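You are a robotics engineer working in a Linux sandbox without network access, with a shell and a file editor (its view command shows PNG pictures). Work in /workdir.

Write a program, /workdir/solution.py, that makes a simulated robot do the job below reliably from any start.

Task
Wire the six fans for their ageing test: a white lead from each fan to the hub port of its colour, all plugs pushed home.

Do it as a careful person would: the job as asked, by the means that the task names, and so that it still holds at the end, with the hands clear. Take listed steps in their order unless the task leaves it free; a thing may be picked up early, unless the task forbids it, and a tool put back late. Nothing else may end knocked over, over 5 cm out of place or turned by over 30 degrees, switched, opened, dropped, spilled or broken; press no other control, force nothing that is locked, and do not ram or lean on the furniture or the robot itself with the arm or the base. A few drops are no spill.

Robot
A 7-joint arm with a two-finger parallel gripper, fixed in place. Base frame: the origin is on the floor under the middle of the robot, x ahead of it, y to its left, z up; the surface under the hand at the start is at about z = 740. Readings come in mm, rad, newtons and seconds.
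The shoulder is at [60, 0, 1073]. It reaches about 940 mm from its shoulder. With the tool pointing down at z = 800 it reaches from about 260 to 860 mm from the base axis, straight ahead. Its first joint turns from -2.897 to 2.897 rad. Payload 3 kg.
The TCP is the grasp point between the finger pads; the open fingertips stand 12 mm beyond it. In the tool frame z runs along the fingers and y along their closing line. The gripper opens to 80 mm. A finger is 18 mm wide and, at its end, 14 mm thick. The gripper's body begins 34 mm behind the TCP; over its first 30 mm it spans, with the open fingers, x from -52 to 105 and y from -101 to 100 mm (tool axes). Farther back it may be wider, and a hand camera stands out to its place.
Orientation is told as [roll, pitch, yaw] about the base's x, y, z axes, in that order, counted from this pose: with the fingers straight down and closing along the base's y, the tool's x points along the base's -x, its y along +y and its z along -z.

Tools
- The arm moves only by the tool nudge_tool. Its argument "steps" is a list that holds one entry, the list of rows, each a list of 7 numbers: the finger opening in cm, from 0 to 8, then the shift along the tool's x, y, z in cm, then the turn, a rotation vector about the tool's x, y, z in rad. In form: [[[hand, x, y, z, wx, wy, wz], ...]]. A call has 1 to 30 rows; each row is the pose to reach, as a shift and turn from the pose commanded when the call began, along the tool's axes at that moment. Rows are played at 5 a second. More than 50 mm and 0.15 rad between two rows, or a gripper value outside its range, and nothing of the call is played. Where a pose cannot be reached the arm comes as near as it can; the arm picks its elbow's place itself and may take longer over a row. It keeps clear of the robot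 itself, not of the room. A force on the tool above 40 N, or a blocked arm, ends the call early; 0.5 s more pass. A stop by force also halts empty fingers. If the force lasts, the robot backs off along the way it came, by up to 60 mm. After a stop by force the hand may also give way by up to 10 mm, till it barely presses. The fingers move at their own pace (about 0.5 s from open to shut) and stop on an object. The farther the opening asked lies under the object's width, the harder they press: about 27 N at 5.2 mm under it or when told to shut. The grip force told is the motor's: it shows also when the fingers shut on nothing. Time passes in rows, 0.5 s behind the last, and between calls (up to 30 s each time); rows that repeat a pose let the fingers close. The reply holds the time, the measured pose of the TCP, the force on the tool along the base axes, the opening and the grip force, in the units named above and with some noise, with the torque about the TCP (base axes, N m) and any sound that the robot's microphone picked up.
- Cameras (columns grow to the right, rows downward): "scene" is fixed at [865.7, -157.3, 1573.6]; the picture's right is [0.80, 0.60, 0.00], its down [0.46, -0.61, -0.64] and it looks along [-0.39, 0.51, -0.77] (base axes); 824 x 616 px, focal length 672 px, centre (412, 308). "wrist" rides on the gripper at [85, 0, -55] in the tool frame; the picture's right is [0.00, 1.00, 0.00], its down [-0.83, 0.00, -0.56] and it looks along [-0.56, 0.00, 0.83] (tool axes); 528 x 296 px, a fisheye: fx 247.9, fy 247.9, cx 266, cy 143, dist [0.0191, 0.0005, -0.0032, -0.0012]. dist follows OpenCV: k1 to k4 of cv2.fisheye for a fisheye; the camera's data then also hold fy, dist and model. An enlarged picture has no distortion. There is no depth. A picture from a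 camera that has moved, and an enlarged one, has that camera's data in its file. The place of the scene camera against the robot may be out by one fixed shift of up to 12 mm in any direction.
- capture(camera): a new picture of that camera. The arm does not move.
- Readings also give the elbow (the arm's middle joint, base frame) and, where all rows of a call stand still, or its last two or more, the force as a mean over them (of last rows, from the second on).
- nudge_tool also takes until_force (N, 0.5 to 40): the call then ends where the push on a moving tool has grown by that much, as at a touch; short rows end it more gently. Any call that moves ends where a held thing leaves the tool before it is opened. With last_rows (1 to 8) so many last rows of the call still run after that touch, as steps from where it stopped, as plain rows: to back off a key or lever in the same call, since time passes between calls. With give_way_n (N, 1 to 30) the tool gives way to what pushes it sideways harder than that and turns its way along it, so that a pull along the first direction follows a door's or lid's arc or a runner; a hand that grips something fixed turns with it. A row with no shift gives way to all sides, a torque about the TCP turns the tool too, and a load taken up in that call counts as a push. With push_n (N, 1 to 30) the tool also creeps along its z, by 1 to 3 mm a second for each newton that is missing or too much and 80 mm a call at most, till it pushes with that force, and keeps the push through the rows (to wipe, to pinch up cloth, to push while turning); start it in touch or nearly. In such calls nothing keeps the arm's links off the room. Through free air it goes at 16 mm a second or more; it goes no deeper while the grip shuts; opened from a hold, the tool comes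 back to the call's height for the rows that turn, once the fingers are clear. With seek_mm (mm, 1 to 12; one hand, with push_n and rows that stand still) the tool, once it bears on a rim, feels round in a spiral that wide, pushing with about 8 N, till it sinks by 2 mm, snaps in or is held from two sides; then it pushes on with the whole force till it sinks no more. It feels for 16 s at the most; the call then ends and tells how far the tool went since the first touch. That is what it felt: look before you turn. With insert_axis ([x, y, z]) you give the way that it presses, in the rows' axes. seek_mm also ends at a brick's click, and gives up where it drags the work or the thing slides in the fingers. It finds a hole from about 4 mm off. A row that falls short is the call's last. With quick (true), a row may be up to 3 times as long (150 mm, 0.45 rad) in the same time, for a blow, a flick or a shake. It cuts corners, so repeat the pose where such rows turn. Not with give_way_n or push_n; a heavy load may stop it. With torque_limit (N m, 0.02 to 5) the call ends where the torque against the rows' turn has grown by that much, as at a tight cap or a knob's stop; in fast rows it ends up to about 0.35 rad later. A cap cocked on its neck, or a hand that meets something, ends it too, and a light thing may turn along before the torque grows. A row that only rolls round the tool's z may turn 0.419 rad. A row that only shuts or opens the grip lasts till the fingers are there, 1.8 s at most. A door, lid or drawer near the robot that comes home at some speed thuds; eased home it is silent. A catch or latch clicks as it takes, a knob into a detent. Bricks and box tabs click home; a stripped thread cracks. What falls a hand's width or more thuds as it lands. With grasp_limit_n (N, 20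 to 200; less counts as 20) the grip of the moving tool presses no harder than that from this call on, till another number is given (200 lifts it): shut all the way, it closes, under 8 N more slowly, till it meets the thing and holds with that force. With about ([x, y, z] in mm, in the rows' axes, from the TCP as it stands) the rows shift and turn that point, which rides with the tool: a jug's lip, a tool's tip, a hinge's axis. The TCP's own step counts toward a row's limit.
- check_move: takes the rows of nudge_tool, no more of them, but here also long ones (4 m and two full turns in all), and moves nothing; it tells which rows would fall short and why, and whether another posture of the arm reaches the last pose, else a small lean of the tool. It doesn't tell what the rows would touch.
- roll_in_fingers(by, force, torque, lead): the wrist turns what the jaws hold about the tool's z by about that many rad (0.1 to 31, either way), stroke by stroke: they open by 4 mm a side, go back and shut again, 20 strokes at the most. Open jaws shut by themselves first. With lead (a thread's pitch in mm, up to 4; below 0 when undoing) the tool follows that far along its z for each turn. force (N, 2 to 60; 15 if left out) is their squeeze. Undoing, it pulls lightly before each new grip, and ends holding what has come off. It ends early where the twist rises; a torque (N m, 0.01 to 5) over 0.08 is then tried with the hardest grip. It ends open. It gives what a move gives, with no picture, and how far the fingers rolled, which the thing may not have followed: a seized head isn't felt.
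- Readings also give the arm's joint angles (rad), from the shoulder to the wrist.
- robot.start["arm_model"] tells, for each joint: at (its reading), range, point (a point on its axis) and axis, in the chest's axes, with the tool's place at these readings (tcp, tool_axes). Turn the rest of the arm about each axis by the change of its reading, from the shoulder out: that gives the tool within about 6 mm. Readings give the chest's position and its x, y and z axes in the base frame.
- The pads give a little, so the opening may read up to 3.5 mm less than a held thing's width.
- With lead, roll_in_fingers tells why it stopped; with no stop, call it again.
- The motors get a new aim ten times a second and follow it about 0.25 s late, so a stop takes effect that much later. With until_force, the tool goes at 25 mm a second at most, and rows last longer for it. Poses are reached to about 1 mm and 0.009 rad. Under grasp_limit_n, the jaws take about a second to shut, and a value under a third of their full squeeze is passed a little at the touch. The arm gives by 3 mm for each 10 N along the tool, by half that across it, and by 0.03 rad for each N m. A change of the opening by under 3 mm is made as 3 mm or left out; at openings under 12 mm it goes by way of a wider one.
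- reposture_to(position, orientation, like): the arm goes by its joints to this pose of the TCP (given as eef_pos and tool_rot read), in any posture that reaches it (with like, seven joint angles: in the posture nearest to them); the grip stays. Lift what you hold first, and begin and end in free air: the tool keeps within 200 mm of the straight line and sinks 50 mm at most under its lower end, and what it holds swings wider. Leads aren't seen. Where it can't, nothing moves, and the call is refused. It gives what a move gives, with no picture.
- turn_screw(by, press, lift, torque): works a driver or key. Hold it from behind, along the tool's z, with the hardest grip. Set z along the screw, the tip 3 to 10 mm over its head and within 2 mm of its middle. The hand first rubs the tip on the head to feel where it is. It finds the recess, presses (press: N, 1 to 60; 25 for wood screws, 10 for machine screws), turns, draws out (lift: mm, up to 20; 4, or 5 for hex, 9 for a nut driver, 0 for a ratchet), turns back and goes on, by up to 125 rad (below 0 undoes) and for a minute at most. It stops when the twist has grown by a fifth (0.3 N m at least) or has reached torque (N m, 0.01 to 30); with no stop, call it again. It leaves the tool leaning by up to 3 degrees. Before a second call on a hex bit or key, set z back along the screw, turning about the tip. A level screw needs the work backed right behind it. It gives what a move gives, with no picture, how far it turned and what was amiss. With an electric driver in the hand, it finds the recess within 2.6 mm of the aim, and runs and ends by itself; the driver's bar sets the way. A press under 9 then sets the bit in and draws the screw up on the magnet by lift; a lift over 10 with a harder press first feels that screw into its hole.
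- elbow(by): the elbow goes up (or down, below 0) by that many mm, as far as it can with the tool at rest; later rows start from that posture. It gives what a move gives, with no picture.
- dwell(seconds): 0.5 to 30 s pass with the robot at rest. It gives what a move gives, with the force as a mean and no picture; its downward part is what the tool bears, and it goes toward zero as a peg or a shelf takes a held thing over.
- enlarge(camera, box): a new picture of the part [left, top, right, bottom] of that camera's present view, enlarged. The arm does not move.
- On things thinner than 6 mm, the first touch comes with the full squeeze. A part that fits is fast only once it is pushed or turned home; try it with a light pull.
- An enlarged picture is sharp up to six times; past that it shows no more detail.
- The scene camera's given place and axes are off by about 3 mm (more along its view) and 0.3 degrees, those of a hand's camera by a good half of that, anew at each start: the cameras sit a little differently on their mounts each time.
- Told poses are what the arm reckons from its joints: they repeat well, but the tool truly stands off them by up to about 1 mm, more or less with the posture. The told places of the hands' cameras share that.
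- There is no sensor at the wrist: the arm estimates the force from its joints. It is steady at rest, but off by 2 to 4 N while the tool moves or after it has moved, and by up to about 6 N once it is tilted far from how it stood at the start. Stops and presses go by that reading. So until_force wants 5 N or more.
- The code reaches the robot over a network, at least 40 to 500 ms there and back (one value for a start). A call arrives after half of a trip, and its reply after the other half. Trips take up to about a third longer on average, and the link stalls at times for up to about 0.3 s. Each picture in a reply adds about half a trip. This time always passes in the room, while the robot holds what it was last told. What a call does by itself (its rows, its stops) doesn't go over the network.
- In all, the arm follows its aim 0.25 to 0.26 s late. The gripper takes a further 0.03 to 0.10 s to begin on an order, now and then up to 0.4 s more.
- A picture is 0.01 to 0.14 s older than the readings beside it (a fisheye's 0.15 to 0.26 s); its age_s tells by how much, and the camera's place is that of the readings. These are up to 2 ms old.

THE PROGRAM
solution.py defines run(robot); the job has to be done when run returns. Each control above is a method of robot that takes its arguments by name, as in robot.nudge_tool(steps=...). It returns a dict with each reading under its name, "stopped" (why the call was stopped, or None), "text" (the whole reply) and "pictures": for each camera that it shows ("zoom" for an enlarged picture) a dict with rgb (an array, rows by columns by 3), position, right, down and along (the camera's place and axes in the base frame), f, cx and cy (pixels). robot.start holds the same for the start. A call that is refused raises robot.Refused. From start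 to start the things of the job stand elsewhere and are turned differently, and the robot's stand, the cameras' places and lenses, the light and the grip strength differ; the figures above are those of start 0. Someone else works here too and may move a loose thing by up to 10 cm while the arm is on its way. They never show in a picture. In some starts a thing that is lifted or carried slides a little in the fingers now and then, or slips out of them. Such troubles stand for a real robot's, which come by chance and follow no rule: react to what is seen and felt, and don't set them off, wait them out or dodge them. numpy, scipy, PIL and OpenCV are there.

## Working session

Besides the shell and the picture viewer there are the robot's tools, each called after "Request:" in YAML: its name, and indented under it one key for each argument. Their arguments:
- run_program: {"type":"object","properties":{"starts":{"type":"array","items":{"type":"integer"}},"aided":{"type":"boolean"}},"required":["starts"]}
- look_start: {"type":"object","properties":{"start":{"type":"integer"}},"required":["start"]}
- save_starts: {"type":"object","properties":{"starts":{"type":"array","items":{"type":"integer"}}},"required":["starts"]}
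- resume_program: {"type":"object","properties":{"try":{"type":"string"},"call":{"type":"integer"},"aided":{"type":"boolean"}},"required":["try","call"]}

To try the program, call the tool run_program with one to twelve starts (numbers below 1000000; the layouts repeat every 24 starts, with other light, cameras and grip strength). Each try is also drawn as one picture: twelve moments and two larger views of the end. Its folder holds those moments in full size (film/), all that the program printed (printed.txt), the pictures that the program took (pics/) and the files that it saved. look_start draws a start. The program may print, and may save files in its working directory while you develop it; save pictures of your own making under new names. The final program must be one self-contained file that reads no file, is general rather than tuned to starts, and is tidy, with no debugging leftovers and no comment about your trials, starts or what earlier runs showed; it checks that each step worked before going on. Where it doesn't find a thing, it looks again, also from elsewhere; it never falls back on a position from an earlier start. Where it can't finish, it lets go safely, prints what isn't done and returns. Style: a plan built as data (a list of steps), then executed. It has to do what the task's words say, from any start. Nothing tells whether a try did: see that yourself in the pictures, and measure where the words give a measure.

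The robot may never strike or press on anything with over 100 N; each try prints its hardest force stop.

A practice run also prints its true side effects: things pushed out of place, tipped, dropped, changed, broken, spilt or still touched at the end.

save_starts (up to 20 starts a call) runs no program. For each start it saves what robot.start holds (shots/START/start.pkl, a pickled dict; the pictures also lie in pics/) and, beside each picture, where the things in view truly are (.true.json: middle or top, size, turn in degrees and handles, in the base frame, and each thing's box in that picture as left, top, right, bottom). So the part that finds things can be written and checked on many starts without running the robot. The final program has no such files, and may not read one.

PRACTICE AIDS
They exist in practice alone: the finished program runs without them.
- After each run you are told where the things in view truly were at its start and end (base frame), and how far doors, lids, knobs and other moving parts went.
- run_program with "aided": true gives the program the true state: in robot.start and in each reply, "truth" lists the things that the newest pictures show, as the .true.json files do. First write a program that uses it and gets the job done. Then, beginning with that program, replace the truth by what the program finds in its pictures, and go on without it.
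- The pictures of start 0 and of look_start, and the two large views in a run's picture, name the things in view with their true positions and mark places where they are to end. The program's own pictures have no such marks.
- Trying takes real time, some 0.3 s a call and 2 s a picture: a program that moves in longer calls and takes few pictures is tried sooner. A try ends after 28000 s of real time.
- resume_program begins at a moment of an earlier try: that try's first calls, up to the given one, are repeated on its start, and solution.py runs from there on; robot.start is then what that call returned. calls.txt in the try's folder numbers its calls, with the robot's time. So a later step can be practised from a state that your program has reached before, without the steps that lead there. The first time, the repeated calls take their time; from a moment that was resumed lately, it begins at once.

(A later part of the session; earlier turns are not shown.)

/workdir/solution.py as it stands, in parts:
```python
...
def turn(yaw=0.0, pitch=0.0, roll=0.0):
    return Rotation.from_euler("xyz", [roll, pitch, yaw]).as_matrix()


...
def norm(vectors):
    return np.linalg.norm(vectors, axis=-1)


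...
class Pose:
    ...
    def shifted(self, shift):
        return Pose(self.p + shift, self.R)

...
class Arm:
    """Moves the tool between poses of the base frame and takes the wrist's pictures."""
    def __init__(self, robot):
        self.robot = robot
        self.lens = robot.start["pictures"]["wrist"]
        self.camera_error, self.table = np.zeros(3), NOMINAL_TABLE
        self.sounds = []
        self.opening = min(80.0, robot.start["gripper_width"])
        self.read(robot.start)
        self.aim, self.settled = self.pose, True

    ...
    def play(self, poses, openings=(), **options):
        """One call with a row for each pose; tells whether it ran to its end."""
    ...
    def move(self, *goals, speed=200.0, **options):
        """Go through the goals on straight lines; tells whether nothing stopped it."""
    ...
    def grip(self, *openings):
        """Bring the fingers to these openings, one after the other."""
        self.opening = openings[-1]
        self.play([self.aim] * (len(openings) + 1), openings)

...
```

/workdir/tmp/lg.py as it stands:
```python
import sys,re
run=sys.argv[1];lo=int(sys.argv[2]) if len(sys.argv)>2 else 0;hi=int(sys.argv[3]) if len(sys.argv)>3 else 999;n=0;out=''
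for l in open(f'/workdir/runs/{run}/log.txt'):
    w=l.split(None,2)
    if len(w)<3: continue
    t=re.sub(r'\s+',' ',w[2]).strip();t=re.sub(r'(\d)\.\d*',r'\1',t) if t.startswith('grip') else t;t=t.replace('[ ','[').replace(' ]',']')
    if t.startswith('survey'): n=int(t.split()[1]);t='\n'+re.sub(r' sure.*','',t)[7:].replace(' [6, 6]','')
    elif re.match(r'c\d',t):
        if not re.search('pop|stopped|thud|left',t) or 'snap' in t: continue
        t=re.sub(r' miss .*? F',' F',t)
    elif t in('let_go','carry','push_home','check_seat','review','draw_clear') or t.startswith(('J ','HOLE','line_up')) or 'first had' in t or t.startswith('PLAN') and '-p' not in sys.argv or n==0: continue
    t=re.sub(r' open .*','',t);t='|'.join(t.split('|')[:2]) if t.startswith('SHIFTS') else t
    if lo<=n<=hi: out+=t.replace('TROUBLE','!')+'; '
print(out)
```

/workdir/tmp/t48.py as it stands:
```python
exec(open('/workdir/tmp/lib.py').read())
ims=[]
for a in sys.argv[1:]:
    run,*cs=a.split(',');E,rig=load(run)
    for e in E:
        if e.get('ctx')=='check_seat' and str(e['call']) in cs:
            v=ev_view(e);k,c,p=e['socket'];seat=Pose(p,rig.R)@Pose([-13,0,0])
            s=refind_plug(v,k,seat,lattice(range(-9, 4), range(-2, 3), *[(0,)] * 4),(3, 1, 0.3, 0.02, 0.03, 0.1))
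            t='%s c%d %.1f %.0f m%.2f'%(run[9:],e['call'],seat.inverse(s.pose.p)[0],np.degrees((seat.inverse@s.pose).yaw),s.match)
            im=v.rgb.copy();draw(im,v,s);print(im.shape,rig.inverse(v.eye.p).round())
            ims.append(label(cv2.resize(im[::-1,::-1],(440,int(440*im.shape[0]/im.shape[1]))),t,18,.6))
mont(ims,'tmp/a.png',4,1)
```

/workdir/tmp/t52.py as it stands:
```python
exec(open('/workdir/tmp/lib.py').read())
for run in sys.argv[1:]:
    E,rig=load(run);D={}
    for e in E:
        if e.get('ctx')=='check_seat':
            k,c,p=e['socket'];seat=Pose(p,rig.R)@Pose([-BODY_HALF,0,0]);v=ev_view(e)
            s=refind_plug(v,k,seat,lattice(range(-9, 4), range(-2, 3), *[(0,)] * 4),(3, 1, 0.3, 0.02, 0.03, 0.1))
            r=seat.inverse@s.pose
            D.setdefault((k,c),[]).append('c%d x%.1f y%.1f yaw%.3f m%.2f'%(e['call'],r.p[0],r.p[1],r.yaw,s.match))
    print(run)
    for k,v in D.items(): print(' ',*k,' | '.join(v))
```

Request:
run_program:
  starts: [25,26,37,39,40,42,44,46,47,53,57,69]

```text
start 25: the program ran to its end; ended at 694 s after 564 calls; force stops 0; side effects: none; picture: runs/021_start25/film.png
truly, at the start (base frame, mm): test lead middle [614.0, -164.0, 742.0]; flat plug middle [756.0, -181.0, 744.0], turned -114.0 degrees; round plug middle [722.0, -258.0, 745.0], turned -114.0 degrees; test lead middle [437.0, -298.0, 742.0]; flat plug middle [577.0, -327.0, 744.0], turned -119.0 degrees; round plug middle [536.0, -401.0, 745.0], turned -119.0 degrees; test lead middle [542.0, -322.0, 743.0]; flat plug middle [674.0, -377.0, 744.0], turned -130.0 degrees; round plug middle [620.0, -442.0, 745.0], turned -130.0 degrees; test lead middle [408.0, -444.0, 743.0]; flat plug middle [549.0, -470.0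, 744.0], turned -117.0 degrees; round plug middle [510.0, -543.0, 745.0], turned -119.0 degrees; test lead middle [333.0, -509.0, 743.0]; flat plug middle [433.0, -610.0, 744.0], turned -146.0 degrees; round plug middle [359.0, -650.0, 745.0], turned -154.0 degrees; test lead middle [114.0, -583.0, 742.0]
truly, at the end (base frame, mm): test lead middle [617.0, -311.0, 771.0]; flat plug middle [593.0, -488.0, 782.0], turned -135.0 degrees; round plug middle [788.0, -293.0, 782.0], turned -135.0 degrees; test lead middle [564.0, -340.0, 759.0]; flat plug middle [618.0, -462.0, 782.0], turned -135.0 degrees; round plug middle [675.0, -406.0, 782.0], turned -135.0 degrees; test lead middle [572.0, -379.0, 761.0]; flat plug middle [542.0, -539.0, 782.0], turned -135.0 degrees; round plug middle [730.0, -348.0, 781.0], turned -135.0 degrees; test lead middle [403.0, -497.0, 757.0]; flat plug middle [567.0, -514.0, 782.0], turned -135.0 degrees; round plug middle [434.0, -646.0, 782.0], turned -135.0 degrees; test lead middle [344.0, -552.0, 758.0]; flat plug middle [491.0, -590.0, 782.0], turned -135.0 degrees; round plug middle [378.0, -703.0, 782.0], turned -135.0 degrees; test lead middle [337.0, -578.0, 762.0]
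T740.4 M R S M S All six fans are wired. real 932 s, 564 calls

start 26: the program ran to its end; ended at 895 s after 598 calls; force stops 0; side effects: none; picture: runs/021_start26/film.png
truly, at the start (base frame, mm): test lead middle [457.0, 306.0, 742.0]; flat plug middle [596.0, 273.0, 744.0], turned -121.0 degrees; round plug middle [553.0, 200.0, 745.0], turned -121.0 degrees; test lead middle [383.0, 146.0, 743.0]; flat plug middle [516.0, 94.0, 744.0], turned -128.0 degrees; round plug middle [464.0, 29.0, 746.0], turned -128.0 degrees; test lead middle [485.0, 18.0, 742.0]; flat plug middle [626.0, -2.0, 744.0], turned -115.0 degrees; round plug middle [591.0, -78.0, 745.0], turned -115.0 degrees; test lead middle [382.0, -175.0, 742.0]; flat plug middle [522.0, -147.0, 744.0], turned -96.0 degrees; round plug middle [513.0, -230.0, 745.0], turned -96.0 degrees; test lead middle [459.0, -262.0, 743.0]; flat plug middle [597.0, -295.0, 744.0], turned -120.0 degrees; round plug middle [556.0, -368.0, 745.0], turned -121.0 degrees; test lead middle [466.0, -466.0, 742.0]
truly, at the end (base frame, mm): test lead middle [506.0, 67.0, 770.0]; flat plug middle [614.0, -76.0, 782.0], turned -90.0 degrees; round plug middle [614.0, 200.0, 782.0], turned -90.0 degrees; test lead middle [524.0, -15.0, 763.0]; flat plug middle [614.0, -148.0, 782.0], turned -90.0 degrees; round plug middle [614.0, 120.0, 782.0], turned -90.0 degrees; test lead middle [491.0, 8.0, 761.0]; flat plug middle [614.0, -40.0, 782.0], turned -90.0 degrees; round plug middle [614.0, 40.0, 782.0], turned -90.0 degrees; test lead middle [486.0, -200.0, 758.0]; flat plug middle [614.0, -112.0, 782.0], turned -90.0 degrees; round plug middle [614.0, -300.0, 782.0], turned -90.0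 degrees; test lead middle [483.0, -298.0, 758.0]; flat plug middle [614.0, -220.0, 782.0], turned -90.0 degrees; round plug middle [614.0, -380.0, 782.0], turned -90.0 degrees; test lead middle [497.0, -320.0, 763.0]
T740.7 M R M U R M S U S All six fans are wired. real 1119 s, 598 calls

start 37: the program ran to its end; ended at 648 s after 558 calls; force stops 0; side effects: none; picture: runs/021_start37/film.png
truly, at the start (base frame, mm): test lead middle [50.0, 602.0, 741.0]; flat plug middle [107.0, 733.0, 744.0], turned -41.0 degrees; round plug middle [171.0, 678.0, 745.0], turned -41.0 degrees; test lead middle [165.0, 629.0, 743.0]; flat plug middle [275.0, 712.0, 744.0], turned -68.0 degrees; round plug middle [307.0, 635.0, 745.0], turned -68.0 degrees; test lead middle [255.0, 615.0, 742.0]; flat plug middle [380.0, 684.0, 744.0], turned -78.0 degrees; round plug middle [397.0, 602.0, 745.0], turned -78.0 degrees; test lead middle [341.0, 452.0, 743.0]; flat plug middle [425.0, 569.0, 744.0], turned -51.0 degrees; round plug middle [473.0, 503.0, 745.0], turned -59.0 degrees; test lead middle [432.0, 405.0, 743.0]; flat plug middle [557.0, 472.0, 744.0], turned -73.0 degrees; round plug middle [575.0, 390.0, 745.0], turned -80.0 degrees; test lead middle [646.0, 218.0, 742.0]
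truly, at the end (base frame, mm): test lead middle [308.0, 594.0, 760.0]; flat plug middle [427.0, 654.0, 782.0], turned -45.0 degrees; round plug middle [370.0, 710.0, 781.0], turned -46.0 degrees; test lead middle [345.0, 621.0, 765.0]; flat plug middle [503.0, 577.0, 782.0], turned -45.0 degrees; round plug middle [314.0, 767.0, 782.0], turned -45.0 degrees; test lead middle [297.0, 662.0, 759.0]; flat plug middle [452.0, 628.0, 782.0], turned -45.0 degrees; round plug middle [257.0, 823.0, 782.0], turned -45.0 degrees; test lead middle [447.0, 464.0, 759.0]; flat plug middle [478.0, 603.0, 782.0], turned -45.0 degrees; round plug middle [611.0, 470.0, 782.0], turned -45.0 degrees; test lead middle [506.0, 396.0, 757.0]; flat plug middle [554.0, 526.0, 782.0], turned -45.0 degrees; round plug middle [668.0, 413.0, 782.0], turned -45.0 degrees; test lead middle [542.0, 374.0, 761.0]
T740.3 M R S the socket is out of reach with the plug held like this. S All six fans are wired. real 934 s, 558 calls

start 39: the program ran to its end; ended at 648 s after 529 calls; force stops 0; side effects: none; picture: runs/021_start39/film.png
truly, at the start (base frame, mm): test lead middle [133.0, 502.0, 742.0]; flat plug middle [164.0, 641.0, 744.0], turned -30.0 degrees; round plug middle [237.0, 600.0, 745.0], turned -30.0 degrees; test lead middle [214.0, 338.0, 738.0]; flat plug middle [286.0, 460.0, 745.0], turned -48.0 degrees; round plug middle [343.0, 398.0, 746.0], turned -48.0 degrees; test lead middle [312.0, 484.0, 742.0]; flat plug middle [440.0, 548.0, 744.0], turned -81.0 degrees; round plug middle [454.0, 465.0, 745.0], turned -81.0 degrees; test lead middle [413.0, 336.0, 742.0]; flat plug middle [519.0, 431.0, 744.0], turned -65.0 degrees; round plug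 middle [555.0, 355.0, 745.0], turned -65.0 degrees; test lead middle [546.0, 241.0, 742.0]; flat plug middle [643.0, 345.0, 744.0], turned -60.0 degrees; round plug middle [685.0, 272.0, 745.0], turned -60.0 degrees; test lead middle [553.0, 109.0, 743.0]
truly, at the end (base frame, mm): test lead middle [312.0, 546.0, 773.0]; flat plug middle [488.0, 522.0, 782.0], turned -45.0 degrees; round plug middle [293.0, 717.0, 782.0], turned -45.0 degrees; test lead middle [374.0, 495.0, 772.0]; flat plug middle [539.0, 471.0, 782.0], turned -45.0 degrees; round plug middle [350.0, 661.0, 782.0], turned -45.0 degrees; test lead middle [334.0, 501.0, 759.0]; flat plug middle [463.0, 547.0, 782.0], turned -45.0 degrees; round plug middle [406.0, 604.0, 782.0], turned -45.0 degrees; test lead middle [486.0, 343.0, 758.0]; flat plug middle [513.0, 497.0, 782.0], turned -45.0 degrees; round plug middle [646.0, 364.0, 782.0], turned -45.0 degrees; test lead middle [557.0, 268.0, 758.0]; flat plug middle [590.0, 420.0, 782.0], turned -45.0 degrees; round plug middle [703.0, 307.0, 782.0], turned -45.0 degrees; test lead middle [577.0, 267.0, 762.0]
T740.5 M R Sx2 All six fans are wired. real 890 s, 529 calls

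start 40: the program ran to its end; ended at 770 s after 642 calls; force stops 0; side effects: none; picture: runs/021_start40/film.png
truly, at the start (base frame, mm): test lead middle [572.0, 420.0, 742.0]; flat plug middle [709.0, 382.0, 744.0], turned -123.0 degrees; round plug middle [664.0, 312.0, 745.0], turned -123.0 degrees; test lead middle [425.0, 90.0, 742.0]; flat plug middle [567.0, 102.0, 744.0], turned -102.0 degrees; round plug middle [550.0, 20.0, 746.0], turned -102.0 degrees; test lead middle [551.0, 8.0, 743.0]; flat plug middle [655.0, 107.0, 744.0], turned -64.0 degrees; round plug middle [692.0, 31.0, 745.0], turned -65.0 degrees; test lead middle [547.0, -86.0, 743.0]; flat plug middle [668.0, -25.0, 744.0], turned -73.0 degrees; round plug middle [693.0, -103.0, 745.0], turned -81.0 degrees; test lead middle [472.0, -145.0, 743.0]; flat plug middle [606.0, -97.0, 744.0], turned -87.0 degrees; round plug middle [610.0, -181.0, 745.0], turned -87.0 degrees; test lead middle [566.0, -292.0, 742.0]
truly, at the end (base frame, mm): test lead middle [622.0, 166.0, 769.0]; flat plug middle [714.0, 24.0, 782.0], turned -90.0 degrees; round plug middle [714.0, 300.0, 782.0], turned -90.0 degrees; test lead middle [624.0, 90.0, 765.0]; flat plug middle [714.0, -48.0, 782.0], turned -90.0 degrees; round plug middle [714.0, 220.0, 782.0], turned -90.0 degrees; test lead middle [601.0, 72.0, 759.0]; flat plug middle [714.0, 60.0, 782.0], turned -90.0 degrees; round plug middle [714.0, 140.0, 781.0], turned -90.0 degrees; test lead middle [597.0, -70.0, 757.0]; flat plug middle [714.0, -12.0, 782.0], turned -90.0 degrees; round plug middle [714.0, -200.0, 782.0], turned -90.0 degrees; test lead middle [597.0, -222.0, 761.0]; flat plug middle [714.0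, -84.0, 782.0], turned -90.0 degrees; round plug middle [714.0, -360.0, 782.0], turned -90.0 degrees; test lead middle [584.0, -195.0, 756.0]
T740.2 M R S M R S the plug did not snap in. All six fans are wired. real 1075 s, 642 calls

start 42: the program ran to its end; ended at 665 s after 553 calls; force stops 0; side effects: none; picture: runs/021_start42/film.png
truly, at the start (base frame, mm): test lead middle [470.0, 236.0, 742.0]; flat plug middle [612.0, 233.0, 744.0], turned -108.0 degrees; round plug middle [586.0, 153.0, 745.0], turned -108.0 degrees; test lead middle [479.0, 80.0, 742.0]; flat plug middle [617.0, 115.0, 744.0], turned -93.0 degrees; round plug middle [614.0, 31.0, 745.0], turned -93.0 degrees; test lead middle [541.0, -102.0, 742.0]; flat plug middle [655.0, -16.0, 744.0], turned -70.0 degrees; round plug middle [684.0, -95.0, 745.0], turned -70.0 degrees; test lead middle [486.0, -83.0, 743.0]; flat plug middle [628.0, -65.0, 745.0], turned -102.0 degrees; round plug middle [612.0, -147.0, 745.0], turned -101.0 degrees; test lead middle [499.0, -301.0, 742.0]; flat plug middle [609.0, -210.0, 744.0], turned -67.0 degrees; round plug middle [641.0, -287.0, 745.0], turned -67.0 degrees; test lead middle [486.0, -482.0, 742.0]
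truly, at the end (base frame, mm): test lead middle [623.0, 63.0, 764.0]; flat plug middle [714.0, -76.0, 782.0], turned -90.0 degrees; round plug middle [714.0, 200.0, 782.0], turned -90.0 degrees; test lead middle [630.0, -6.0, 765.0]; flat plug middle [714.0, -148.0, 782.0], turned -90.0 degrees; round plug middle [714.0, 120.0, 782.0], turned -90.0 degrees; test lead middle [599.0, -28.0, 759.0]; flat plug middle [714.0, -40.0, 782.0], turned -90.0 degrees; round plug middle [714.0, 40.0, 782.0], turned -90.0 degrees; test lead middle [586.0, -208.0, 758.0]; flat plug middle [714.0, -112.0, 782.0], turned -90.0 degrees; round plug middle [714.0, -300.0, 782.0], turned -90.0 degrees; test lead middle [584.0, -293.0, 758.0]; flat plug middle [714.0, -220.0, 782.0], turned -90.0 degrees; round plug middle [714.0, -380.0, 782.0], turned -90.0 degrees; test lead middle [597.0, -320.0, 763.0]
T739.5 M S the arm fell short of its goal (stopped in row 10: the force on the tool changed by as much as was asked; the commanded pose now lies on the row's line, as far along as the tool got). S All six fans are wired. real 928 s, 553 calls

start 44: the program ran to its end; ended at 632 s after 539 calls; force stops 0; side effects: none; picture: runs/021_start44/film.png
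truly, at the start (base frame, mm): test lead middle [400.0, 154.0, 742.0]; flat plug middle [518.0, 234.0, 744.0], turned -73.0 degrees; round plug middle [543.0, 154.0, 745.0], turned -73.0 degrees; test lead middle [475.0, 121.0, 745.0]; flat plug middle [615.0, 113.0, 744.0], turned -110.0 degrees; round plug middle [587.0, 34.0, 745.0], turned -110.0 degrees; test lead middle [474.0, -96.0, 743.0]; flat plug middle [592.0, -17.0, 744.0], turned -72.0 degrees; round plug middle [617.0, -96.0, 746.0], turned -81.0 degrees; test lead middle [504.0, -130.0, 742.0]; flat plug middle [646.0, -137.0, 744.0], turned -110.0 degrees; round plug middle [617.0, -216.0, 745.0], turned -110.0 degrees; test lead middle [399.0, -305.0, 742.0]; flat plug middle [541.0, -286.0, 744.0], turned -99.0 degrees; round plug middle [527.0, -369.0, 745.0], turned -99.0 degrees; test lead middle [410.0, -495.0, 742.0]
truly, at the end (base frame, mm): test lead middle [556.0, 66.0, 771.0]; flat plug middle [664.0, -76.0, 782.0], turned -90.0 degrees; round plug middle [664.0, 200.0, 782.0], turned -90.0 degrees; test lead middle [550.0, 0.0, 770.0]; flat plug middle [664.0, -148.0, 782.0], turned -90.0 degrees; round plug middle [664.0, 120.0, 782.0], turned 90.0 degrees; test lead middle [540.0, -15.0, 760.0]; flat plug middle [664.0, -40.0, 782.0], turned -90.0 degrees; round plug middle [664.0, 40.0, 782.0], turned -90.0 degrees; test lead middle [536.0, -201.0, 758.0]; flat plug middle [664.0, -112.0, 782.0], turned -90.0 degrees; round plug middle [664.0, -300.0, 782.0], turned -90.0 degrees; test lead middle [534.0, -304.0, 758.0]; flat plug middle [664.0, -220.0, 782.0], turned -90.0 degrees; round plug middle [664.0, -380.0, 782.0], turned -90.0 degrees; test lead middle [547.0, -320.0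, 762.0]
T740.4 M R M R S All six fans are wired. real 875 s, 539 calls

start 46: the program ran to its end; ended at 724 s after 588 calls; force stops 0; side effects: none; picture: runs/021_start46/film.png
truly, at the start (base frame, mm): test lead middle [209.0, 358.0, 742.0]; flat plug middle [249.0, 495.0, 744.0], turned -33.0 degrees; round plug middle [317.0, 450.0, 745.0], turned -32.0 degrees; test lead middle [333.0, 380.0, 742.0]; flat plug middle [371.0, 518.0, 744.0], turned -33.0 degrees; round plug middle [442.0, 472.0, 745.0], turned -33.0 degrees; test lead middle [363.0, 356.0, 744.0]; flat plug middle [479.0, 436.0, 744.0], turned -75.0 degrees; round plug middle [502.0, 355.0, 745.0], turned -75.0 degrees; test lead middle [364.0, 213.0, 742.0]; flat plug middle [429.0, 340.0, 744.0], turned -44.0 degrees; round plug middle [489.0, 282.0, 745.0], turned -44.0 degrees; test lead middle [572.0, 44.0, 742.0]; flat plug middle [584.0, 186.0, 744.0], turned -22.0 degrees; round plug middle [662.0, 154.0, 745.0], turned -22.0 degrees; test lead middle [759.0, -17.0, 742.0]
truly, at the end (base frame, mm): test lead middle [403.0, 387.0, 775.0]; flat plug middle [574.0, 365.0, 782.0], turned -45.0 degrees; round plug middle [385.0, 555.0, 782.0], turned -45.0 degrees; test lead middle [378.0, 387.0, 755.0]; flat plug middle [498.0, 441.0, 782.0], turned -45.0 degrees; round plug middle [441.0, 498.0, 782.0], turned -45.0 degrees; test lead middle [374.0, 446.0, 766.0]; flat plug middle [523.0, 416.0, 782.0], turned -45.0 degrees; round plug middle [328.0, 611.0, 782.0], turned -45.0 degrees; test lead middle [528.0, 230.0, 759.0]; flat plug middle [549.0, 390.0, 782.0], turned -45.0 degrees; round plug middle [682.0, 258.0, 782.0], turned -45.0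 degrees; test lead middle [594.0, 166.0, 757.0]; flat plug middle [625.0, 314.0, 782.0], turned -45.0 degrees; round plug middle [738.0, 201.0, 782.0], turned -45.0 degrees; test lead middle [615.0, 158.0, 761.0]
T739.8 M W the plug is not seen where it was. NOROOM S All six fans are wired. real 968 s, 588 calls

start 47: the program ran to its end; ended at 676 s after 531 calls; force stops 0; side effects: none; picture: runs/021_start47/film.png
truly, at the start (base frame, mm): test lead middle [80.0, 628.0, 742.0]; flat plug middle [193.0, 714.0, 744.0], turned -70.0 degrees; round plug middle [222.0, 635.0, 745.0], turned -70.0 degrees; test lead middle [258.0, 542.0, 742.0]; flat plug middle [285.0, 682.0, 744.0], turned -28.0 degrees; round plug middle [359.0, 642.0, 745.0], turned -28.0 degrees; test lead middle [316.0, 419.0, 742.0]; flat plug middle [433.0, 501.0, 744.0], turned -72.0 degrees; round plug middle [459.0, 421.0, 746.0], turned -72.0 degrees; test lead middle [441.0, 463.0, 744.0]; flat plug middle [451.0, 615.0, 744.0], turned -50.0 degrees; round plug middle [505.0, 551.0, 745.0], turned -50.0 degrees; test lead middle [538.0, 336.0, 745.0]; flat plug middle [621.0, 461.0, 744.0], turned -65.0 degrees; round plug middle [656.0, 385.0, 745.0], turned -65.0 degrees; test lead middle [548.0, 225.0, 742.0]
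truly, at the end (base frame, mm): test lead middle [305.0, 616.0, 764.0]; flat plug middle [488.0, 593.0, 782.0], turned -45.0 degrees; round plug middle [292.0, 788.0, 782.0], turned 133.0 degrees; test lead middle [342.0, 562.0, 759.0]; flat plug middle [462.0, 618.0, 782.0], turned -45.0 degrees; round plug middle [406.0, 675.0, 782.0], turned -45.0 degrees; test lead middle [378.0, 574.0, 764.0]; flat plug middle [538.0, 542.0, 782.0], turned -45.0 degrees; round plug middle [349.0, 731.0, 782.0], turned -45.0 degrees; test lead middle [524.0, 392.0, 760.0]; flat plug middle [513.0, 568.0, 782.0], turned -45.0 degrees; round plug middle [646.0, 435.0, 782.0], turned -45.0 degrees; test lead middle [578.0, 331.0, 759.0]; flat plug middle [589.0, 491.0, 781.0], turned -45.0 degrees; round plug middle [703.0, 378.0, 782.0], turned -45.0 degrees; test lead middle [581.0, 335.0, 761.0]
T740.5 M R M R All six fans are wired. real 898 s, 531 calls

start 53: the program ran to its end; ended at 832 s after 665 calls; force stops 0; side effects: none; picture: runs/021_start53/film.png
truly, at the start (base frame, mm): test lead middle [381.0, 438.0, 742.0]; flat plug middle [425.0, 573.0, 744.0], turned -35.0 degrees; round plug middle [494.0, 525.0, 745.0], turned -35.0 degrees; test lead middle [439.0, 317.0, 743.0]; flat plug middle [478.0, 455.0, 745.0], turned -37.0 degrees; round plug middle [555.0, 404.0, 745.0], turned -36.0 degrees; test lead middle [433.0, 329.0, 744.0]; flat plug middle [527.0, 435.0, 744.0], turned -62.0 degrees; round plug middle [573.0, 360.0, 746.0], turned -56.0 degrees; test lead middle [558.0, 227.0, 742.0]; flat plug middle [631.0, 350.0, 744.0], turned -48.0 degrees; round plug middle [688.0, 288.0, 745.0], turned -48.0 degrees; test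 lead middle [597.0, 118.0, 743.0]; flat plug middle [631.0, 257.0, 745.0], turned -31.0 degrees; round plug middle [704.0, 214.0, 745.0], turned -31.0 degrees; test lead middle [688.0, 21.0, 742.0]
truly, at the end (base frame, mm): test lead middle [475.0, 432.0, 756.0]; flat plug middle [604.0, 477.0, 782.0], turned -45.0 degrees; round plug middle [547.0, 533.0, 782.0], turned -45.0 degrees; test lead middle [474.0, 505.0, 760.0]; flat plug middle [629.0, 451.0, 782.0], turned -45.0 degrees; round plug middle [434.0, 646.0, 782.0], turned -45.0 degrees; test lead middle [514.0, 481.0, 771.0]; flat plug middle [680.0, 400.0, 782.0], turned -46.0 degrees; round plug middle [491.0, 590.0, 782.0], turned -45.0 degrees; test lead middle [683.0, 218.0, 758.0]; flat plug middle [731.0, 349.0, 782.0], turned -45.0 degrees; round plug middle [844.0, 236.0, 782.0], turned -45.0 degrees; test lead middle [660.0, 252.0, 759.0]; flat plug middle [655.0, 426.0, 782.0], turned -45.0 degrees; round plug middle [788.0, 293.0, 782.0], turned -44.0 degrees; test lead middle [711.0, 211.0, 761.0]
T740.3 Mx2 Sx3 M W Sx3 All six fans are wired. real 1212 s, 665 calls

start 57: the program ran to its end; ended at 786 s after 563 calls; force stops 0; side effects: none; picture: runs/021_start57/film.png
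truly, at the start (base frame, mm): test lead middle [137.0, 658.0, 742.0]; flat plug middle [235.0, 762.0, 744.0], turned -61.0 degrees; round plug middle [277.0, 689.0, 745.0], turned -61.0 degrees; test lead middle [299.0, 582.0, 743.0]; flat plug middle [347.0, 720.0, 744.0], turned -35.0 degrees; round plug middle [411.0, 667.0, 745.0], turned -38.0 degrees; test lead middle [298.0, 465.0, 743.0]; flat plug middle [406.0, 563.0, 744.0], turned -64.0 degrees; round plug middle [441.0, 472.0, 745.0], turned -69.0 degrees; test lead middle [415.0, 357.0, 742.0]; flat plug middle [507.0, 466.0, 744.0], turned -57.0 degrees; round plug middle [553.0, 395.0, 745.0], turned -57.0 degrees; test lead middle [628.0, 257.0, 742.0]; flat plug middle [622.0, 399.0, 744.0], turned -15.0 degrees; round plug middle [704.0, 378.0, 745.0], turned -15.0 degrees; test lead middle [829.0, 120.0, 742.0]
truly, at the end (base frame, mm): test lead middle [345.0, 582.0, 770.0]; flat plug middle [523.0, 557.0, 782.0], turned -45.0 degrees; round plug middle [328.0, 752.0, 782.0], turned -45.0 degrees; test lead middle [395.0, 519.0, 765.0]; flat plug middle [574.0, 506.0, 782.0], turned -45.0 degrees; round plug middle [385.0, 696.0, 782.0], turned 135.0 degrees; test lead middle [375.0, 528.0, 761.0]; flat plug middle [498.0, 583.0, 782.0], turned -45.0 degrees; round plug middle [441.0, 639.0, 782.0], turned -45.0 degrees; test lead middle [522.0, 377.0, 758.0]; flat plug middle [549.0, 532.0, 782.0], turned -45.0 degrees; round plug middle [682.0, 399.0, 782.0], turned -45.0 degrees; test lead middle [596.0, 301.0, 757.0]; flat plug middle [625.0, 455.0, 782.0], turned -45.0 degrees; round plug middle [738.0, 342.0, 782.0], turned -45.0 degrees; test lead middle [609.0, 308.0, 761.0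]
T740.7 M Sx2 M R All six fans are wired. real 971 s, 563 calls

start 69: the program ran to its end; ended at 1274 s after 791 calls; force stops 0; side effects: none; picture: runs/021_start69/film.png
truly, at the start (base frame, mm): test lead middle [474.0, 220.0, 742.0]; flat plug middle [611.0, 257.0, 744.0], turned -92.0 degrees; round plug middle [608.0, 173.0, 745.0], turned -92.0 degrees; test lead middle [436.0, 38.0, 743.0]; flat plug middle [540.0, 135.0, 744.0], turned -64.0 degrees; round plug middle [578.0, 58.0, 746.0], turned -66.0 degrees; test lead middle [512.0, -19.0, 742.0]; flat plug middle [654.0, -16.0, 744.0], turned -106.0 degrees; round plug middle [631.0, -97.0, 745.0], turned -106.0 degrees; test lead middle [439.0, -165.0, 742.0]; flat plug middle [575.0, -123.0, 744.0], turned -90.0 degrees; round plug middle [575.0, -207.0, 745.0], turned -90.0 degrees; test lead middle [528.0, -381.0, 742.0]; flat plug middle [657.0, -320.0, 744.0], turned -82.0 degrees; round plug middle [670.0, -404.0, 745.0], turned -82.0 degrees; test lead middle [542.0, -546.0, 742.0]
truly, at the end (base frame, mm): test lead middle [558.0, 67.0, 771.0]; flat plug middle [664.0, -76.0, 782.0], turned -90.0 degrees; round plug middle [664.0, 200.0, 782.0], turned -90.0 degrees; test lead middle [543.0, 22.0, 756.0]; flat plug middle [664.0, -40.0, 782.0], turned -90.0 degrees; round plug middle [664.0, 40.0, 782.0], turned -90.0 degrees; test lead middle [569.0, -13.0, 764.0]; flat plug middle [664.0, -148.0, 782.0], turned -90.0 degrees; round plug middle [664.0, 120.0, 782.0], turned -90.0 degrees; test lead middle [535.0, -203.0, 759.0]; flat plug middle [664.0, -112.0, 782.0], turned -90.0 degrees; round plug middle [664.0, -300.0, 782.0], turned -90.0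 degrees; test lead middle [534.0, -306.0, 761.0]; flat plug middle [664.0, -220.0, 782.0], turned -90.0 degrees; round plug middle [664.0, -380.0, 782.0], turned -90.0 degrees; test lead middle [551.0, -313.0, 760.0]
T740.5 M U the plug did not snap in. M the plug did not snap in. M Sx2 NOROOM M R All six fans are wired. real 1473 s, 791 calls
```

```bash
cd /workdir && python tmp/t52.py $(cd runs; ls -d 021_*) > tmp/seats.txt; awk '/^021/{r=$1} /x-[1-9]|x-0\.[89]|yaw-?0\.0[3-9]|yaw-?0\.[1-9]|m0\.[0-8]/{print r, $0}' tmp/seats.txt; grep -A13 021_start25 tmp/seats.txt; python tmp/ph.py '021_*'
```

```text
021_start25   round green c338 x-1.3 y0.0 yaw-0.002 m1.00 | c560 x-1.1 y0.2 yaw0.001 m1.00
021_start40   round yellow c208 x-0.8 y0.2 yaw-0.000 m1.00 | c611 x-0.5 y0.2 yaw-0.002 m1.00
021_start47   flat yellow c57 x-1.0 y0.4 yaw-0.001 m0.99 | c506 x-0.6 y0.6 yaw-0.011 m0.99
021_start47   round orange c154 x-0.8 y0.0 yaw0.004 m1.00 | c497 x-0.7 y-0.1 yaw0.002 m1.00
021_start25
  flat yellow c78 x0.9 y-0.3 yaw-0.000 m0.99 | c539 x0.7 y-0.4 yaw0.002 m1.00
  round yellow c110 x0.3 y0.1 yaw0.003 m1.00 | c533 x0.3 y0.2 yaw0.001 m1.00
  round blue c176 x0.3 y0.2 yaw0.002 m1.00 | c536 x0.7 y0.2 yaw0.001 m1.00
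  flat blue c209 x0.8 y-0.3 yaw0.002 m1.00 | c548 x0.5 y-0.3 yaw0.002 m1.00
  flat orange c241 x0.7 y0.0 yaw0.001 m1.00 | c542 x0.8 y-0.0 yaw0.002 m1.00
  round orange c273 x0.7 y0.2 yaw0.006 m1.00 | c530 x0.5 y0.3 yaw0.007 m1.00
  flat green c306 x0.3 y0.0 yaw0.000 m1.00 | c545 x0.4 y0.0 yaw-0.001 m1.00
  round green c338 x-1.3 y0.0 yaw-0.002 m1.00 | c560 x-1.1 y0.2 yaw0.001 m1.00
  flat pink c412 x0.5 y0.0 yaw0.002 m1.00 | c554 x0.7 y0.1 yaw0.001 m1.00
  round pink c453 x0.9 y-0.1 yaw0.001 m1.00 | c557 x0.6 y-0.0 yaw0.000 m1.00
  round purple c485 x0.8 y0.3 yaw-0.000 m1.00 | c563 x0.8 y0.4 yaw0.002 m1.00
  flat purple c517 x0.6 y0.2 yaw0.000 m1.00 | c551 x0.7 y0.2 yaw0.000 m1.00
021_start26
150 pushes; first try 140Traceback (most recent call last):
  File "/workdir/tmp/ph.py", line 19, in <module>
    H=np.array([r['tries'][0]['hole']+r['tries'][0]['miss'] for r in rows if r['tries'] and r['name'][0]==k]);print(k,np.percentile(H,[0,5,50,95,100],axis=0).T.round(1).tolist(),'corr dz',np.corrcoef(H[:,1],H[:,4])[0,1].round(2),'snap+stop',sum(r['tries'][0]['snap'] and r['tries'][0]['stop'] for r in rows if r['tries'] and r['name'][0]==k))
                                                                                            ~^^^^^^^^
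KeyError: 'name'
```

```bash
cd /workdir && grep -E " c3(2[4-9]|3[0-9]) |SLID" runs/021_start25/log.txt | cut -c1-200; grep -h "snap" runs/021_start25/log.txt | cut -c1-170; python tmp/t48.py 021_start25,338,560,453,485 >/dev/null && echo ok
```

```text
 316   204 SLID 2.0 0.2
 580   403    c324  plug [-73.5 250.4  61.3] [ 0.2 -0.   0.2] miss [ 0.   0.5 -0.7] F [-0.1  1.8  0.3] w 9.5 37.0 
 581   404    c325  plug [-73.3 249.9  61.4] [ 0.2 -0.1  0.1] miss [ 0.2 -0.1 -0.5] F [-0.1  1.8  0.3] w 9.5 37.0 
 585   406    c327  plug [-36.5 249.6  34.8] [ 0.2 -0.1  0.1] miss [-0.  -0.4 -0.2] F [-0.5  1.3  0.9] w 9.5 36.6 
 586   407    c328  plug [-36.8 249.7  34.7] [ 0.2 -0.1  0.1] miss [-0.3 -0.2 -0.3] F [-0.5  1.5  0.7] w 9.5 36.9 
 589   408    c330  plug [-34.5 249.5  41.3] [0.2 0.1 0.1] miss [ 0.  -0.5 -0.7] F [-1.2  0.6 -0.2] w 9.5 37.0 
 591   409    c331 until_force plug [-23.6 249.8  41.6] [ 0.2 -0.1  0.2] miss [-0.1 -0.2 -0.4] F [ 0.2  1.2 -0.9] w 9.5 36.6 
 597   412    c332 until_force plug [-13.6 249.8  39.5] [-0.3  0.2 -0. ] miss [-7.  -0.  -2.5] F [ 3.3  1.1 -2.4] w 9.5 37.2 heard: snap | stopped in row 14: TOUCH
 597   413    c333  plug [-13.6 249.8  39.6] [-0.3  0.3 -0. ] miss [ 0.1 -0.1  0.1] F [ 3.7  1.4 -3.6] w 9.5 37.1 
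 727   506 SLID 1.5 -0.3
 770   545 SLID 1.4 0.9
 156    97    c72 until_force plug [-12.8 -90.3  42.5] [ 0.   0.2 -0. ] miss [-6.8 -0.1  0.6] F [-6.7  1.1  2.4] w 15.1 36.8 heard: snap | stopped in row 15: TOUCH
 212   135    c104 until_force plug [ -12.2 -250.2   42.6] [0.3 0.3 0.1] miss [-6.7 -0.1  0.6] F [-4.4  2.7  1.5] w 9.5 37.0 heard: snap | stopped in row 15: TOUCH
 330   213    c170 until_force plug [ -12.4 -170.4   42.8] [0.4 0.4 0.1] miss [-6.7 -0.2  0.9] F [-4.7  1.3  4.2] w 9.5 37.5 heard: snap | stopped in row 15: TOUCH
 380   253    c203 until_force plug [-11.9  17.6  42.1] [-0.1  0.5 -0.3] miss [-5.8 -0.2  0.1] F [-21.7   1.3   6. ] w 15.1 36.9 heard: snap
 429   292    c235 until_force plug [-12.5 -54.3  42.3] [-0.1  0.6 -0.2] miss [-6.4 -0.   0.3] F [-22.    1.3   6.2] w 15.1 36.7 heard: snap
 490   334    c267 until_force plug [ -11.5 -330.1   42.5] [0.4 0.3 0.3] miss [-6.   0.2  0.6] F [-3.   2.4  2.2] w 9.6 37.0 heard: snap | stopped in row 15: TOUCH
 541   373    c300 until_force plug [-12.8 -18.   42.2] [ 0.2  0.6 -0. ] miss [-6.8  0.2  0.2] F [-6.8  0.8  4.8] w 15.1 36.6 heard: snap | stopped in row 15: TOUCH
 597   412    c332 until_force plug [-13.6 249.8  39.5] [-0.3  0.2 -0. ] miss [-7.  -0.  -2.5] F [ 3.3  1.1 -2.4] w 9.5 37.2 heard: snap | stopped in row 14: TOUCH
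 736   515    c406 until_force plug [-13.   90.   43.5] [-0.   0.4 -0.1] miss [-6.9 -0.   1.5] F [-7.5  3.1  5.5] w 15.1 37.4 heard: snap | stopped in row 15: TOUCH
 793   564    c447 until_force plug [-12.2 169.9  42.8] [ 0.1  0.7 -0. ] miss [-5.8 -0.  -1.2] F [-20.8  -1.4   4.7] w 9.6 36.8 heard: snap
 832   602    c479 until_force plug [-13.  329.8  41.3] [-0.2  0.5 -0. ] miss [-6.4  0.1 -0.6] F [-22.1  -2.4   4.2] w 9.8 34.3 heard: snap
 880   644    c511 until_force plug [-12.   54.   42.8] [0.  0.5 0.1] miss [-6.  -0.   0.9] F [-8.1 -0.4  4. ] w 15.0 37.2 heard: snap | stopped in row 15: TOUCH
ok
```

View /workdir/tmp/a.png

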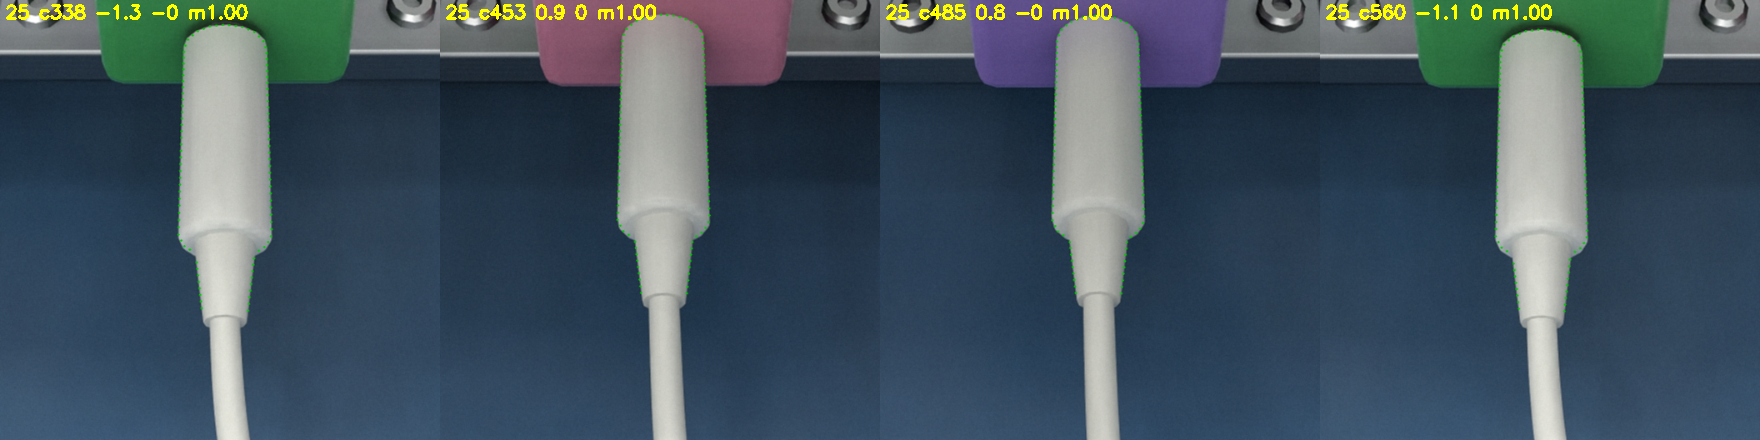

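```bash
cd /workdir && cat src/[ab]_*.py > solution.py && cat >> solution.py <<'E'
def run(robot):
    np.set_printoptions(suppress=True, precision=2)
    arm = Arm(robot); arm.opening = 0.0
    R = turn(-np.pi/4); ax = R[:, 0]
    def show(t):
        r = robot.capture(camera="wrist")
        T = [x for x in r["truth"] if x["name"] == "round plug"]
        x = min(T, key=lambda x: norm(np.array(x["centre"]) - arm.pose.p))
        print(t, np.array(x["centre"]) @ R, 'tcp', arm.pose.p @ R, 'F', np.array(arm.reply["ft_force"]) @ R, bool(arm.reply["stopped"]), arm.sounds)
        return T
    print([np.array(x["centre"]) @ R for x in robot.capture(camera="scene")["truth"] if x["name"] == "round plug"])
    show("start")
    arm.move(arm.aim.shifted(7 * ax), speed=6, until_force=25); show("push"); arm.play([arm.pose]); show("relax")
    arm.grip(18); show("open")
    arm.grip(12.5, 8.5, 0); show("shut")
    arm.move(arm.aim.shifted(7 * ax), speed=6, until_force=25); show("push"); arm.play([arm.pose]); show("relax")
    arm.grip(18); show("open")
E
sed -i 's/self.lens = robot.start\["pictures"\]\["wrist"\]/pass/' solution.py
```

```text
(no output)
```

Request:
resume_program:
  try: "021_start25"
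  call: 333
  aided: true

```text
start 25: the program ran to its end; ended at 426 s after 16 calls; force stops 0; side effects: none; picture: runs/022_start25/film.png
truly, at the start (base frame, mm): test lead middle [614.0, -164.0, 742.0]; flat plug middle [756.0, -181.0, 744.0], turned -114.0 degrees; round plug middle [722.0, -258.0, 745.0], turned -114.0 degrees; test lead middle [437.0, -298.0, 742.0]; flat plug middle [577.0, -327.0, 744.0], turned -119.0 degrees; round plug middle [536.0, -401.0, 745.0], turned -119.0 degrees; test lead middle [542.0, -322.0, 743.0]; flat plug middle [674.0, -377.0, 744.0], turned -130.0 degrees; round plug middle [620.0, -442.0, 745.0], turned -130.0 degrees; test lead middle [408.0, -444.0, 743.0]; flat plug middle [549.0, -470.0, 744.0], turned -117.0 degrees; round plug middle [510.0, -543.0, 745.0], turned -119.0 degrees; test lead middle [333.0, -509.0, 743.0]; flat plug middle [433.0, -610.0, 744.0], turned -146.0 degrees; round plug middle [359.0, -650.0, 745.0], turned -154.0 degrees; test lead middle [114.0, -583.0, 742.0]
truly, at the end (base frame, mm): test lead middle [614.0, -164.0, 742.0]; round plug middle [722.0, -258.0, 745.0], turned -114.0 degrees; test lead middle [436.0, -300.0, 742.0]; flat plug middle [577.0, -327.0, 744.0], turned -119.0 degrees; round plug middle [535.0, -402.0, 746.0], turned -112.0 degrees; test lead middle [572.0, -379.0, 762.0]; flat plug middle [542.0, -539.0, 782.0], turned -135.0 degrees; round plug middle [731.0, -349.0, 781.0], turned -135.0 degrees; test lead middle [403.0, -497.0, 758.0]; flat plug middle [567.0, -514.0, 782.0], turned -135.0 degrees; round plug middle [434.0, -646.0, 782.0], turned -135.0 degrees; test lead middle [344.0, -552.0, 758.0]; flat plug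 middle [491.0, -590.0, 782.0], turned -135.0 degrees; round plug middle [378.0, -703.0, 782.0], turned -135.0 degrees; test lead middle [337.0, -578.0, 762.0]; flat plug middle [516.0, -564.0, 782.0], turned -135.0 degrees
[array([692.96, 328.1 , 745.  ]), array([662.56,  94.05, 746.  ]), array([762.26, 270.11, 781.  ]), array([ 763.68, -149.91,  782.  ]), array([ 764.38, -229.81,  782.  ])]
start [762.26 270.11 781.  ] tcp [751.3  270.33 789.6 ] F [ 3.68  1.41 -3.6 ] False []
push [763.68 270.11 781.  ] tcp [752.93 270.26 789.7 ] F [-15.41  -1.98   0.6 ] False []
relax [763.68 270.11 781.  ] tcp [752.86 270.19 789.6 ] F [-2.9   0.21 -2.9 ] False []
open [763.68 270.11 781.  ] tcp [752.86 270.19 789.7 ] F [0.28 0.28 1.1 ] False []
shut [763.68 270.11 781.  ] tcp [752.79 270.11 789.6 ] F [0.49 0.35 1.  ] False []
push [763.68 270.11 781.  ] tcp [753.   270.33 789.7 ] F [-19.8   -2.97   2.7 ] False []
relax [763.68 270.11 781.  ] tcp [752.93 270.26 789.7 ] F [-4.45 -0.21 -1.  ] False []
open [763.68 270.11 781.  ] tcp [752.93 270.26 789.8 ] F [0.42 0.28 0.7 ] False []
```

```bash
cd /workdir && for r in 40 69; do grep -B62 "TROUBLE push_home" runs/021_start$r/log.txt | grep -E "take|grip|SLID|HOLE|until_force plug|TROUBLE" | grep -v -E "plug \[ *-2[34]\.[0-9 ]* .* [0-9.]+ $" | sed -E 's/ +/ /g; s/ J .*//; s/stopped in row//' | cut -d' ' -f3- | cut -c1-130; done; python tmp/lg.py 021_start37 | grep -B1 -A1 "out of reach"
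```

```text
584 HOLE round purple [0.4 1. ] 0.0
590 c490 until_force plug [-12.5 330.6 42.5] [-0.2 0.8 0.1] miss [-5.9 0.3 0.6] F [-22.9 -3.1 4.3] w 9.9 25.7 heard: snap
600 take flat purple
610 grip [-20.5 417. 13.6] [ 0. -5.7 -33.4] open 28.0 stretch 663
626 HOLE flat purple [0.6 1.2] 0.0
632 c522 until_force plug [-15.1 54.4 40.3] [ 0.1 0.7 -0.4] miss [-8.9 -0.2 -1.7] F [-0.5 -0.8 -1.3] w 14.8 26.9  15: TOUCH
638 HOLE flat purple [0.6 1.2] 0.0
640 c530 until_force plug [-22.7 54.4 44.4] [-0.2 -0.5 0.2] miss [ 0.3 -0.2 0.4] F [-1.5 -1.3 1. ] w 14.8 26.7 
643 c531 until_force plug [-18.8 55.2 44.3] [-0.1 0.5 -0.1] miss [-12.7 0.6 0.3] F [-3. -1.6 -0.2] w 14.8 27.6  12: TOUCH
649 HOLE flat purple [0.6 1.4] 0.0
652 c539 until_force plug [-22.9 53.9 39.6] [ 0. -0.5 0.2] miss [ 0.1 -0.7 -0.4] F [-1.9 -0.7 0.2] w 14.8 26.9 
655 c540 until_force plug [-17. 54.8 39.9] [0. 0.3 0.3] miss [-10.9 0.2 -0.1] F [-6.1 -1.1 1.5] w 14.8 26.9  13: TOUCH
661 HOLE flat purple [0.6 1.4] 0.0
663 c548 until_force plug [-22.9 56.8 42.1] [ 0. -0.3 0. ] miss [0.1 0.4 0.1] F [-2.3 -1. 0.1] w 14.8 26.8 
666 c549 until_force plug [-18.8 57.5 41.7] [-0.1 -0. 0.2] miss [-12.7 1.1 -0.3] F [-3.6 -0.7 -0.1] w 14.8 26.9  12: TOUCH
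671 HOLE flat purple [0.6 1.4] 0.0
674 c557 until_force plug [-22.1 52.5 42.3] [-0.1 -0.3 -0.3] miss [ 0.9 -0.3 0.3] F [-1.9 -1.4 1.3] w 14.8 26.3 
677 c558 until_force plug [-18.8 52.4 41.5] [ 0.1 0.1 -0.4] miss [-12.7 -0.4 -0.5] F [-7.4 0.5 3.3] w 14.8 26.8  11: TOUCH
679 TROUBLE push_home the plug did not snap in
75 c46 until_force plug [-149.8 32.3 13.8] [ -0.1 0.2 -43. ] miss [-0.1 0.5 0.1] F [ 2.5 -0.1 1.7] w 1.7 39.8 
79 c47 until_force plug [-196.3 -13. 13.3] [ 0.3 -0.1 -56.1] miss [ 0.1 0.3 -0.4] F [ 2.4 -0.2 1.5] w 1.7 40.2 
82 c48 until_force plug [-196.3 -12.9 5.7] [ 0.2 -0.1 -56. ] miss [ 0.1 0.4 -0. ] F [ 1.5 -1. 2.2] w 1.7 39.1 
94 take round pink
108 grip [-102.8 184.6 13.6] [ 0. -5.7 25.1] open 23.0 stretch 423
120 SLID 2.4 2.1
124 HOLE round pink [0. 1.4] 0.0
131 c77 until_force plug [-17.1 169.9 37.9] [ 0.1 1.1 -0.2] miss [-11. -0.3 -4. ] F [ 2.4 -1.4 -0.3] w 9.8 37.7  15: TOUCH
138 HOLE round pink [-0.2 1.8] 0.0
146 c86 until_force plug [-11.4 170.3 41.3] [-0. 0.5 0.3] miss [-5.4 0.2 -2.6] F [-13.9 -0.9 0.4] w 9.8 37.7 
154 HOLE round pink [-0.2 1.6] 0.0
157 c94 until_force plug [-22.5 169.6 40.1] [ 0.1 -0. -0.2] miss [ 0.5 -0.4 0.1] F [-0.1 0.2 -0.2] w 9.8 37.7 
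161 c95 until_force plug [-12.1 170.2 40.1] [-0.4 0.5 -0.1] miss [-6.1 0.2 0.2] F [-17.6 1.2 6.1] w 9.8 37.6 
168 HOLE round pink [0. 1.6] 0.0
172 c103 until_force plug [-22.2 171.7 42.3] [ 0.1 0. -0.2] miss [ 0.8 -0.3 0.3] F [-0.2 -1.2 -0.6] w 9.8 37.5 
176 c104 until_force plug [-11.5 170.4 40.5] [-0.1 0.5 -0. ] miss [-5.5 -1.6 -1.4] F [-19. -3.7 4.4] w 9.8 38.1 
183 HOLE round pink [0.2 1.4] 0.0
187 c112 until_force plug [-22.9 168.7 42.7] [-0. -0.1 -0. ] miss [0.1 0.1 0.7] F [2.4 0.4 0.7] w 9.8 38.3 
191 c113 until_force plug [-11.8 170.1 40.6] [-0. 0.5 0. ] miss [-5.8 1.5 -1.3] F [-16.8 1.1 4.5] w 9.8 38.1 
194 TROUBLE push_home the plug did not snap in
374 c228 until_force plug [-22.8 -89.9 41.9] [-0.1 0. -0.1] miss [ 0.2 -0.1 -0.1] F [ 1.1 -0.6 -0.4] w 15.0 39.7 
378 c229 until_force plug [-12.2 -90.2 42.9] [ 0.1 0.4 -0.2] miss [-6.1 -0.4 1. ] F [-16.6 2.9 4.6] w 15.0 40.1 heard: snap
390 take round yellow
402 grip [ -16.4 -275.4 15.3] [ -0. -21.8 -1.1] open 26.1 stretch 593
415 SLID 1.9 -0.4
419 HOLE round yellow [-0.2 1.6] 0.0
422 c260 until_force plug [ -21.9 -250. 41.4] [-0.1 -0.1 0.3] miss [ 0.7 0.3 -0.6] F [ 1. 0. -1.7] w 9.4 39.7 
426 c261 until_force plug [ -17.7 -250. 39.9] [ 0.4 0.3 -0.1] miss [-12. 0.3 -2.1] F [-0.4 0.3 -2.5] w 9.4 39.9  14: TOUCH
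433 HOLE round yellow [0.2 1.8] 0.0
437 c269 until_force plug [ -22.3 -249.6 44.9] [ 0. -0.3 0.1] miss [0.3 0.3 0.8] F [ 2. -0.4 -2.7] w 9.4 40.2 
440 c270 until_force plug [ -17.6 -250. 40.6] [ 0.4 0.4 -0. ] miss [-11.9 -0.2 -3.3] F [ 1.7 -1. -0.1] w 9.5 40.1  14: TOUCH
448 HOLE round yellow [0. 1.8] 0.0
451 c278 until_force plug [ -22.9 -249.9 39.8] [-0.1 0. -0. ] miss [-0.3 0.2 -0.2] F [ 2. -0.2 0.4] w 9.5 39.9 
456 c279 until_force plug [ -15.1 -250.2 35.7] [ 0.2 0.8 -0. ] miss [-9.4 -0.1 -4.2] F [-3.6 -0.2 1.1] w 9.5 39.9  15: TOUCH
463 HOLE round yellow [-0.2 2. ] 0.0
466 c287 until_force plug [ -22.1 -248.5 42.7] [ 0.2 -0.3 0.1] miss [ 0.5 -0. 0.6] F [ 2.6 0.6 -0.1] w 9.5 40.2 
470 c288 until_force plug [ -13.6 -248.4 38.1] [0.5 0.4 0.1] miss [-7.9 -0. -3.9] F [-19.8 6.1 -3.8] w 9.6 40.1 
478 HOLE round yellow [-0.2 1.8] 0.0
481 c296 until_force plug [ -22.2 -252.4 42.1] [ 0. -0.3 0.1] miss [ 0.4 -0.3 0. ] F [ 0. -0.5 -0.9] w 9.6 40.5 
485 c297 until_force plug [ -11.6 -252.8 40.4] [0.2 0. 0.1] miss [-6. -0.8 -1.6] F [-18.7 3.7 -0.9] w 9.7 40.0 
488 TROUBLE push_home the plug did not snap in
12; take round green; grip [-111 145 13] [0 -5 49]; 
13; take round purple; grip [-71 77 14] [0 -11 -13]; SLID 1.4 1.5; ! line_up the socket is out of reach with the plug held like this; lay_down; 
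14; take flat purple; SHIFTS 22 plug [-24 148] | 10 b0 [-54 147] ; grip [-28 147 15] [-0 -21 1]; 
```

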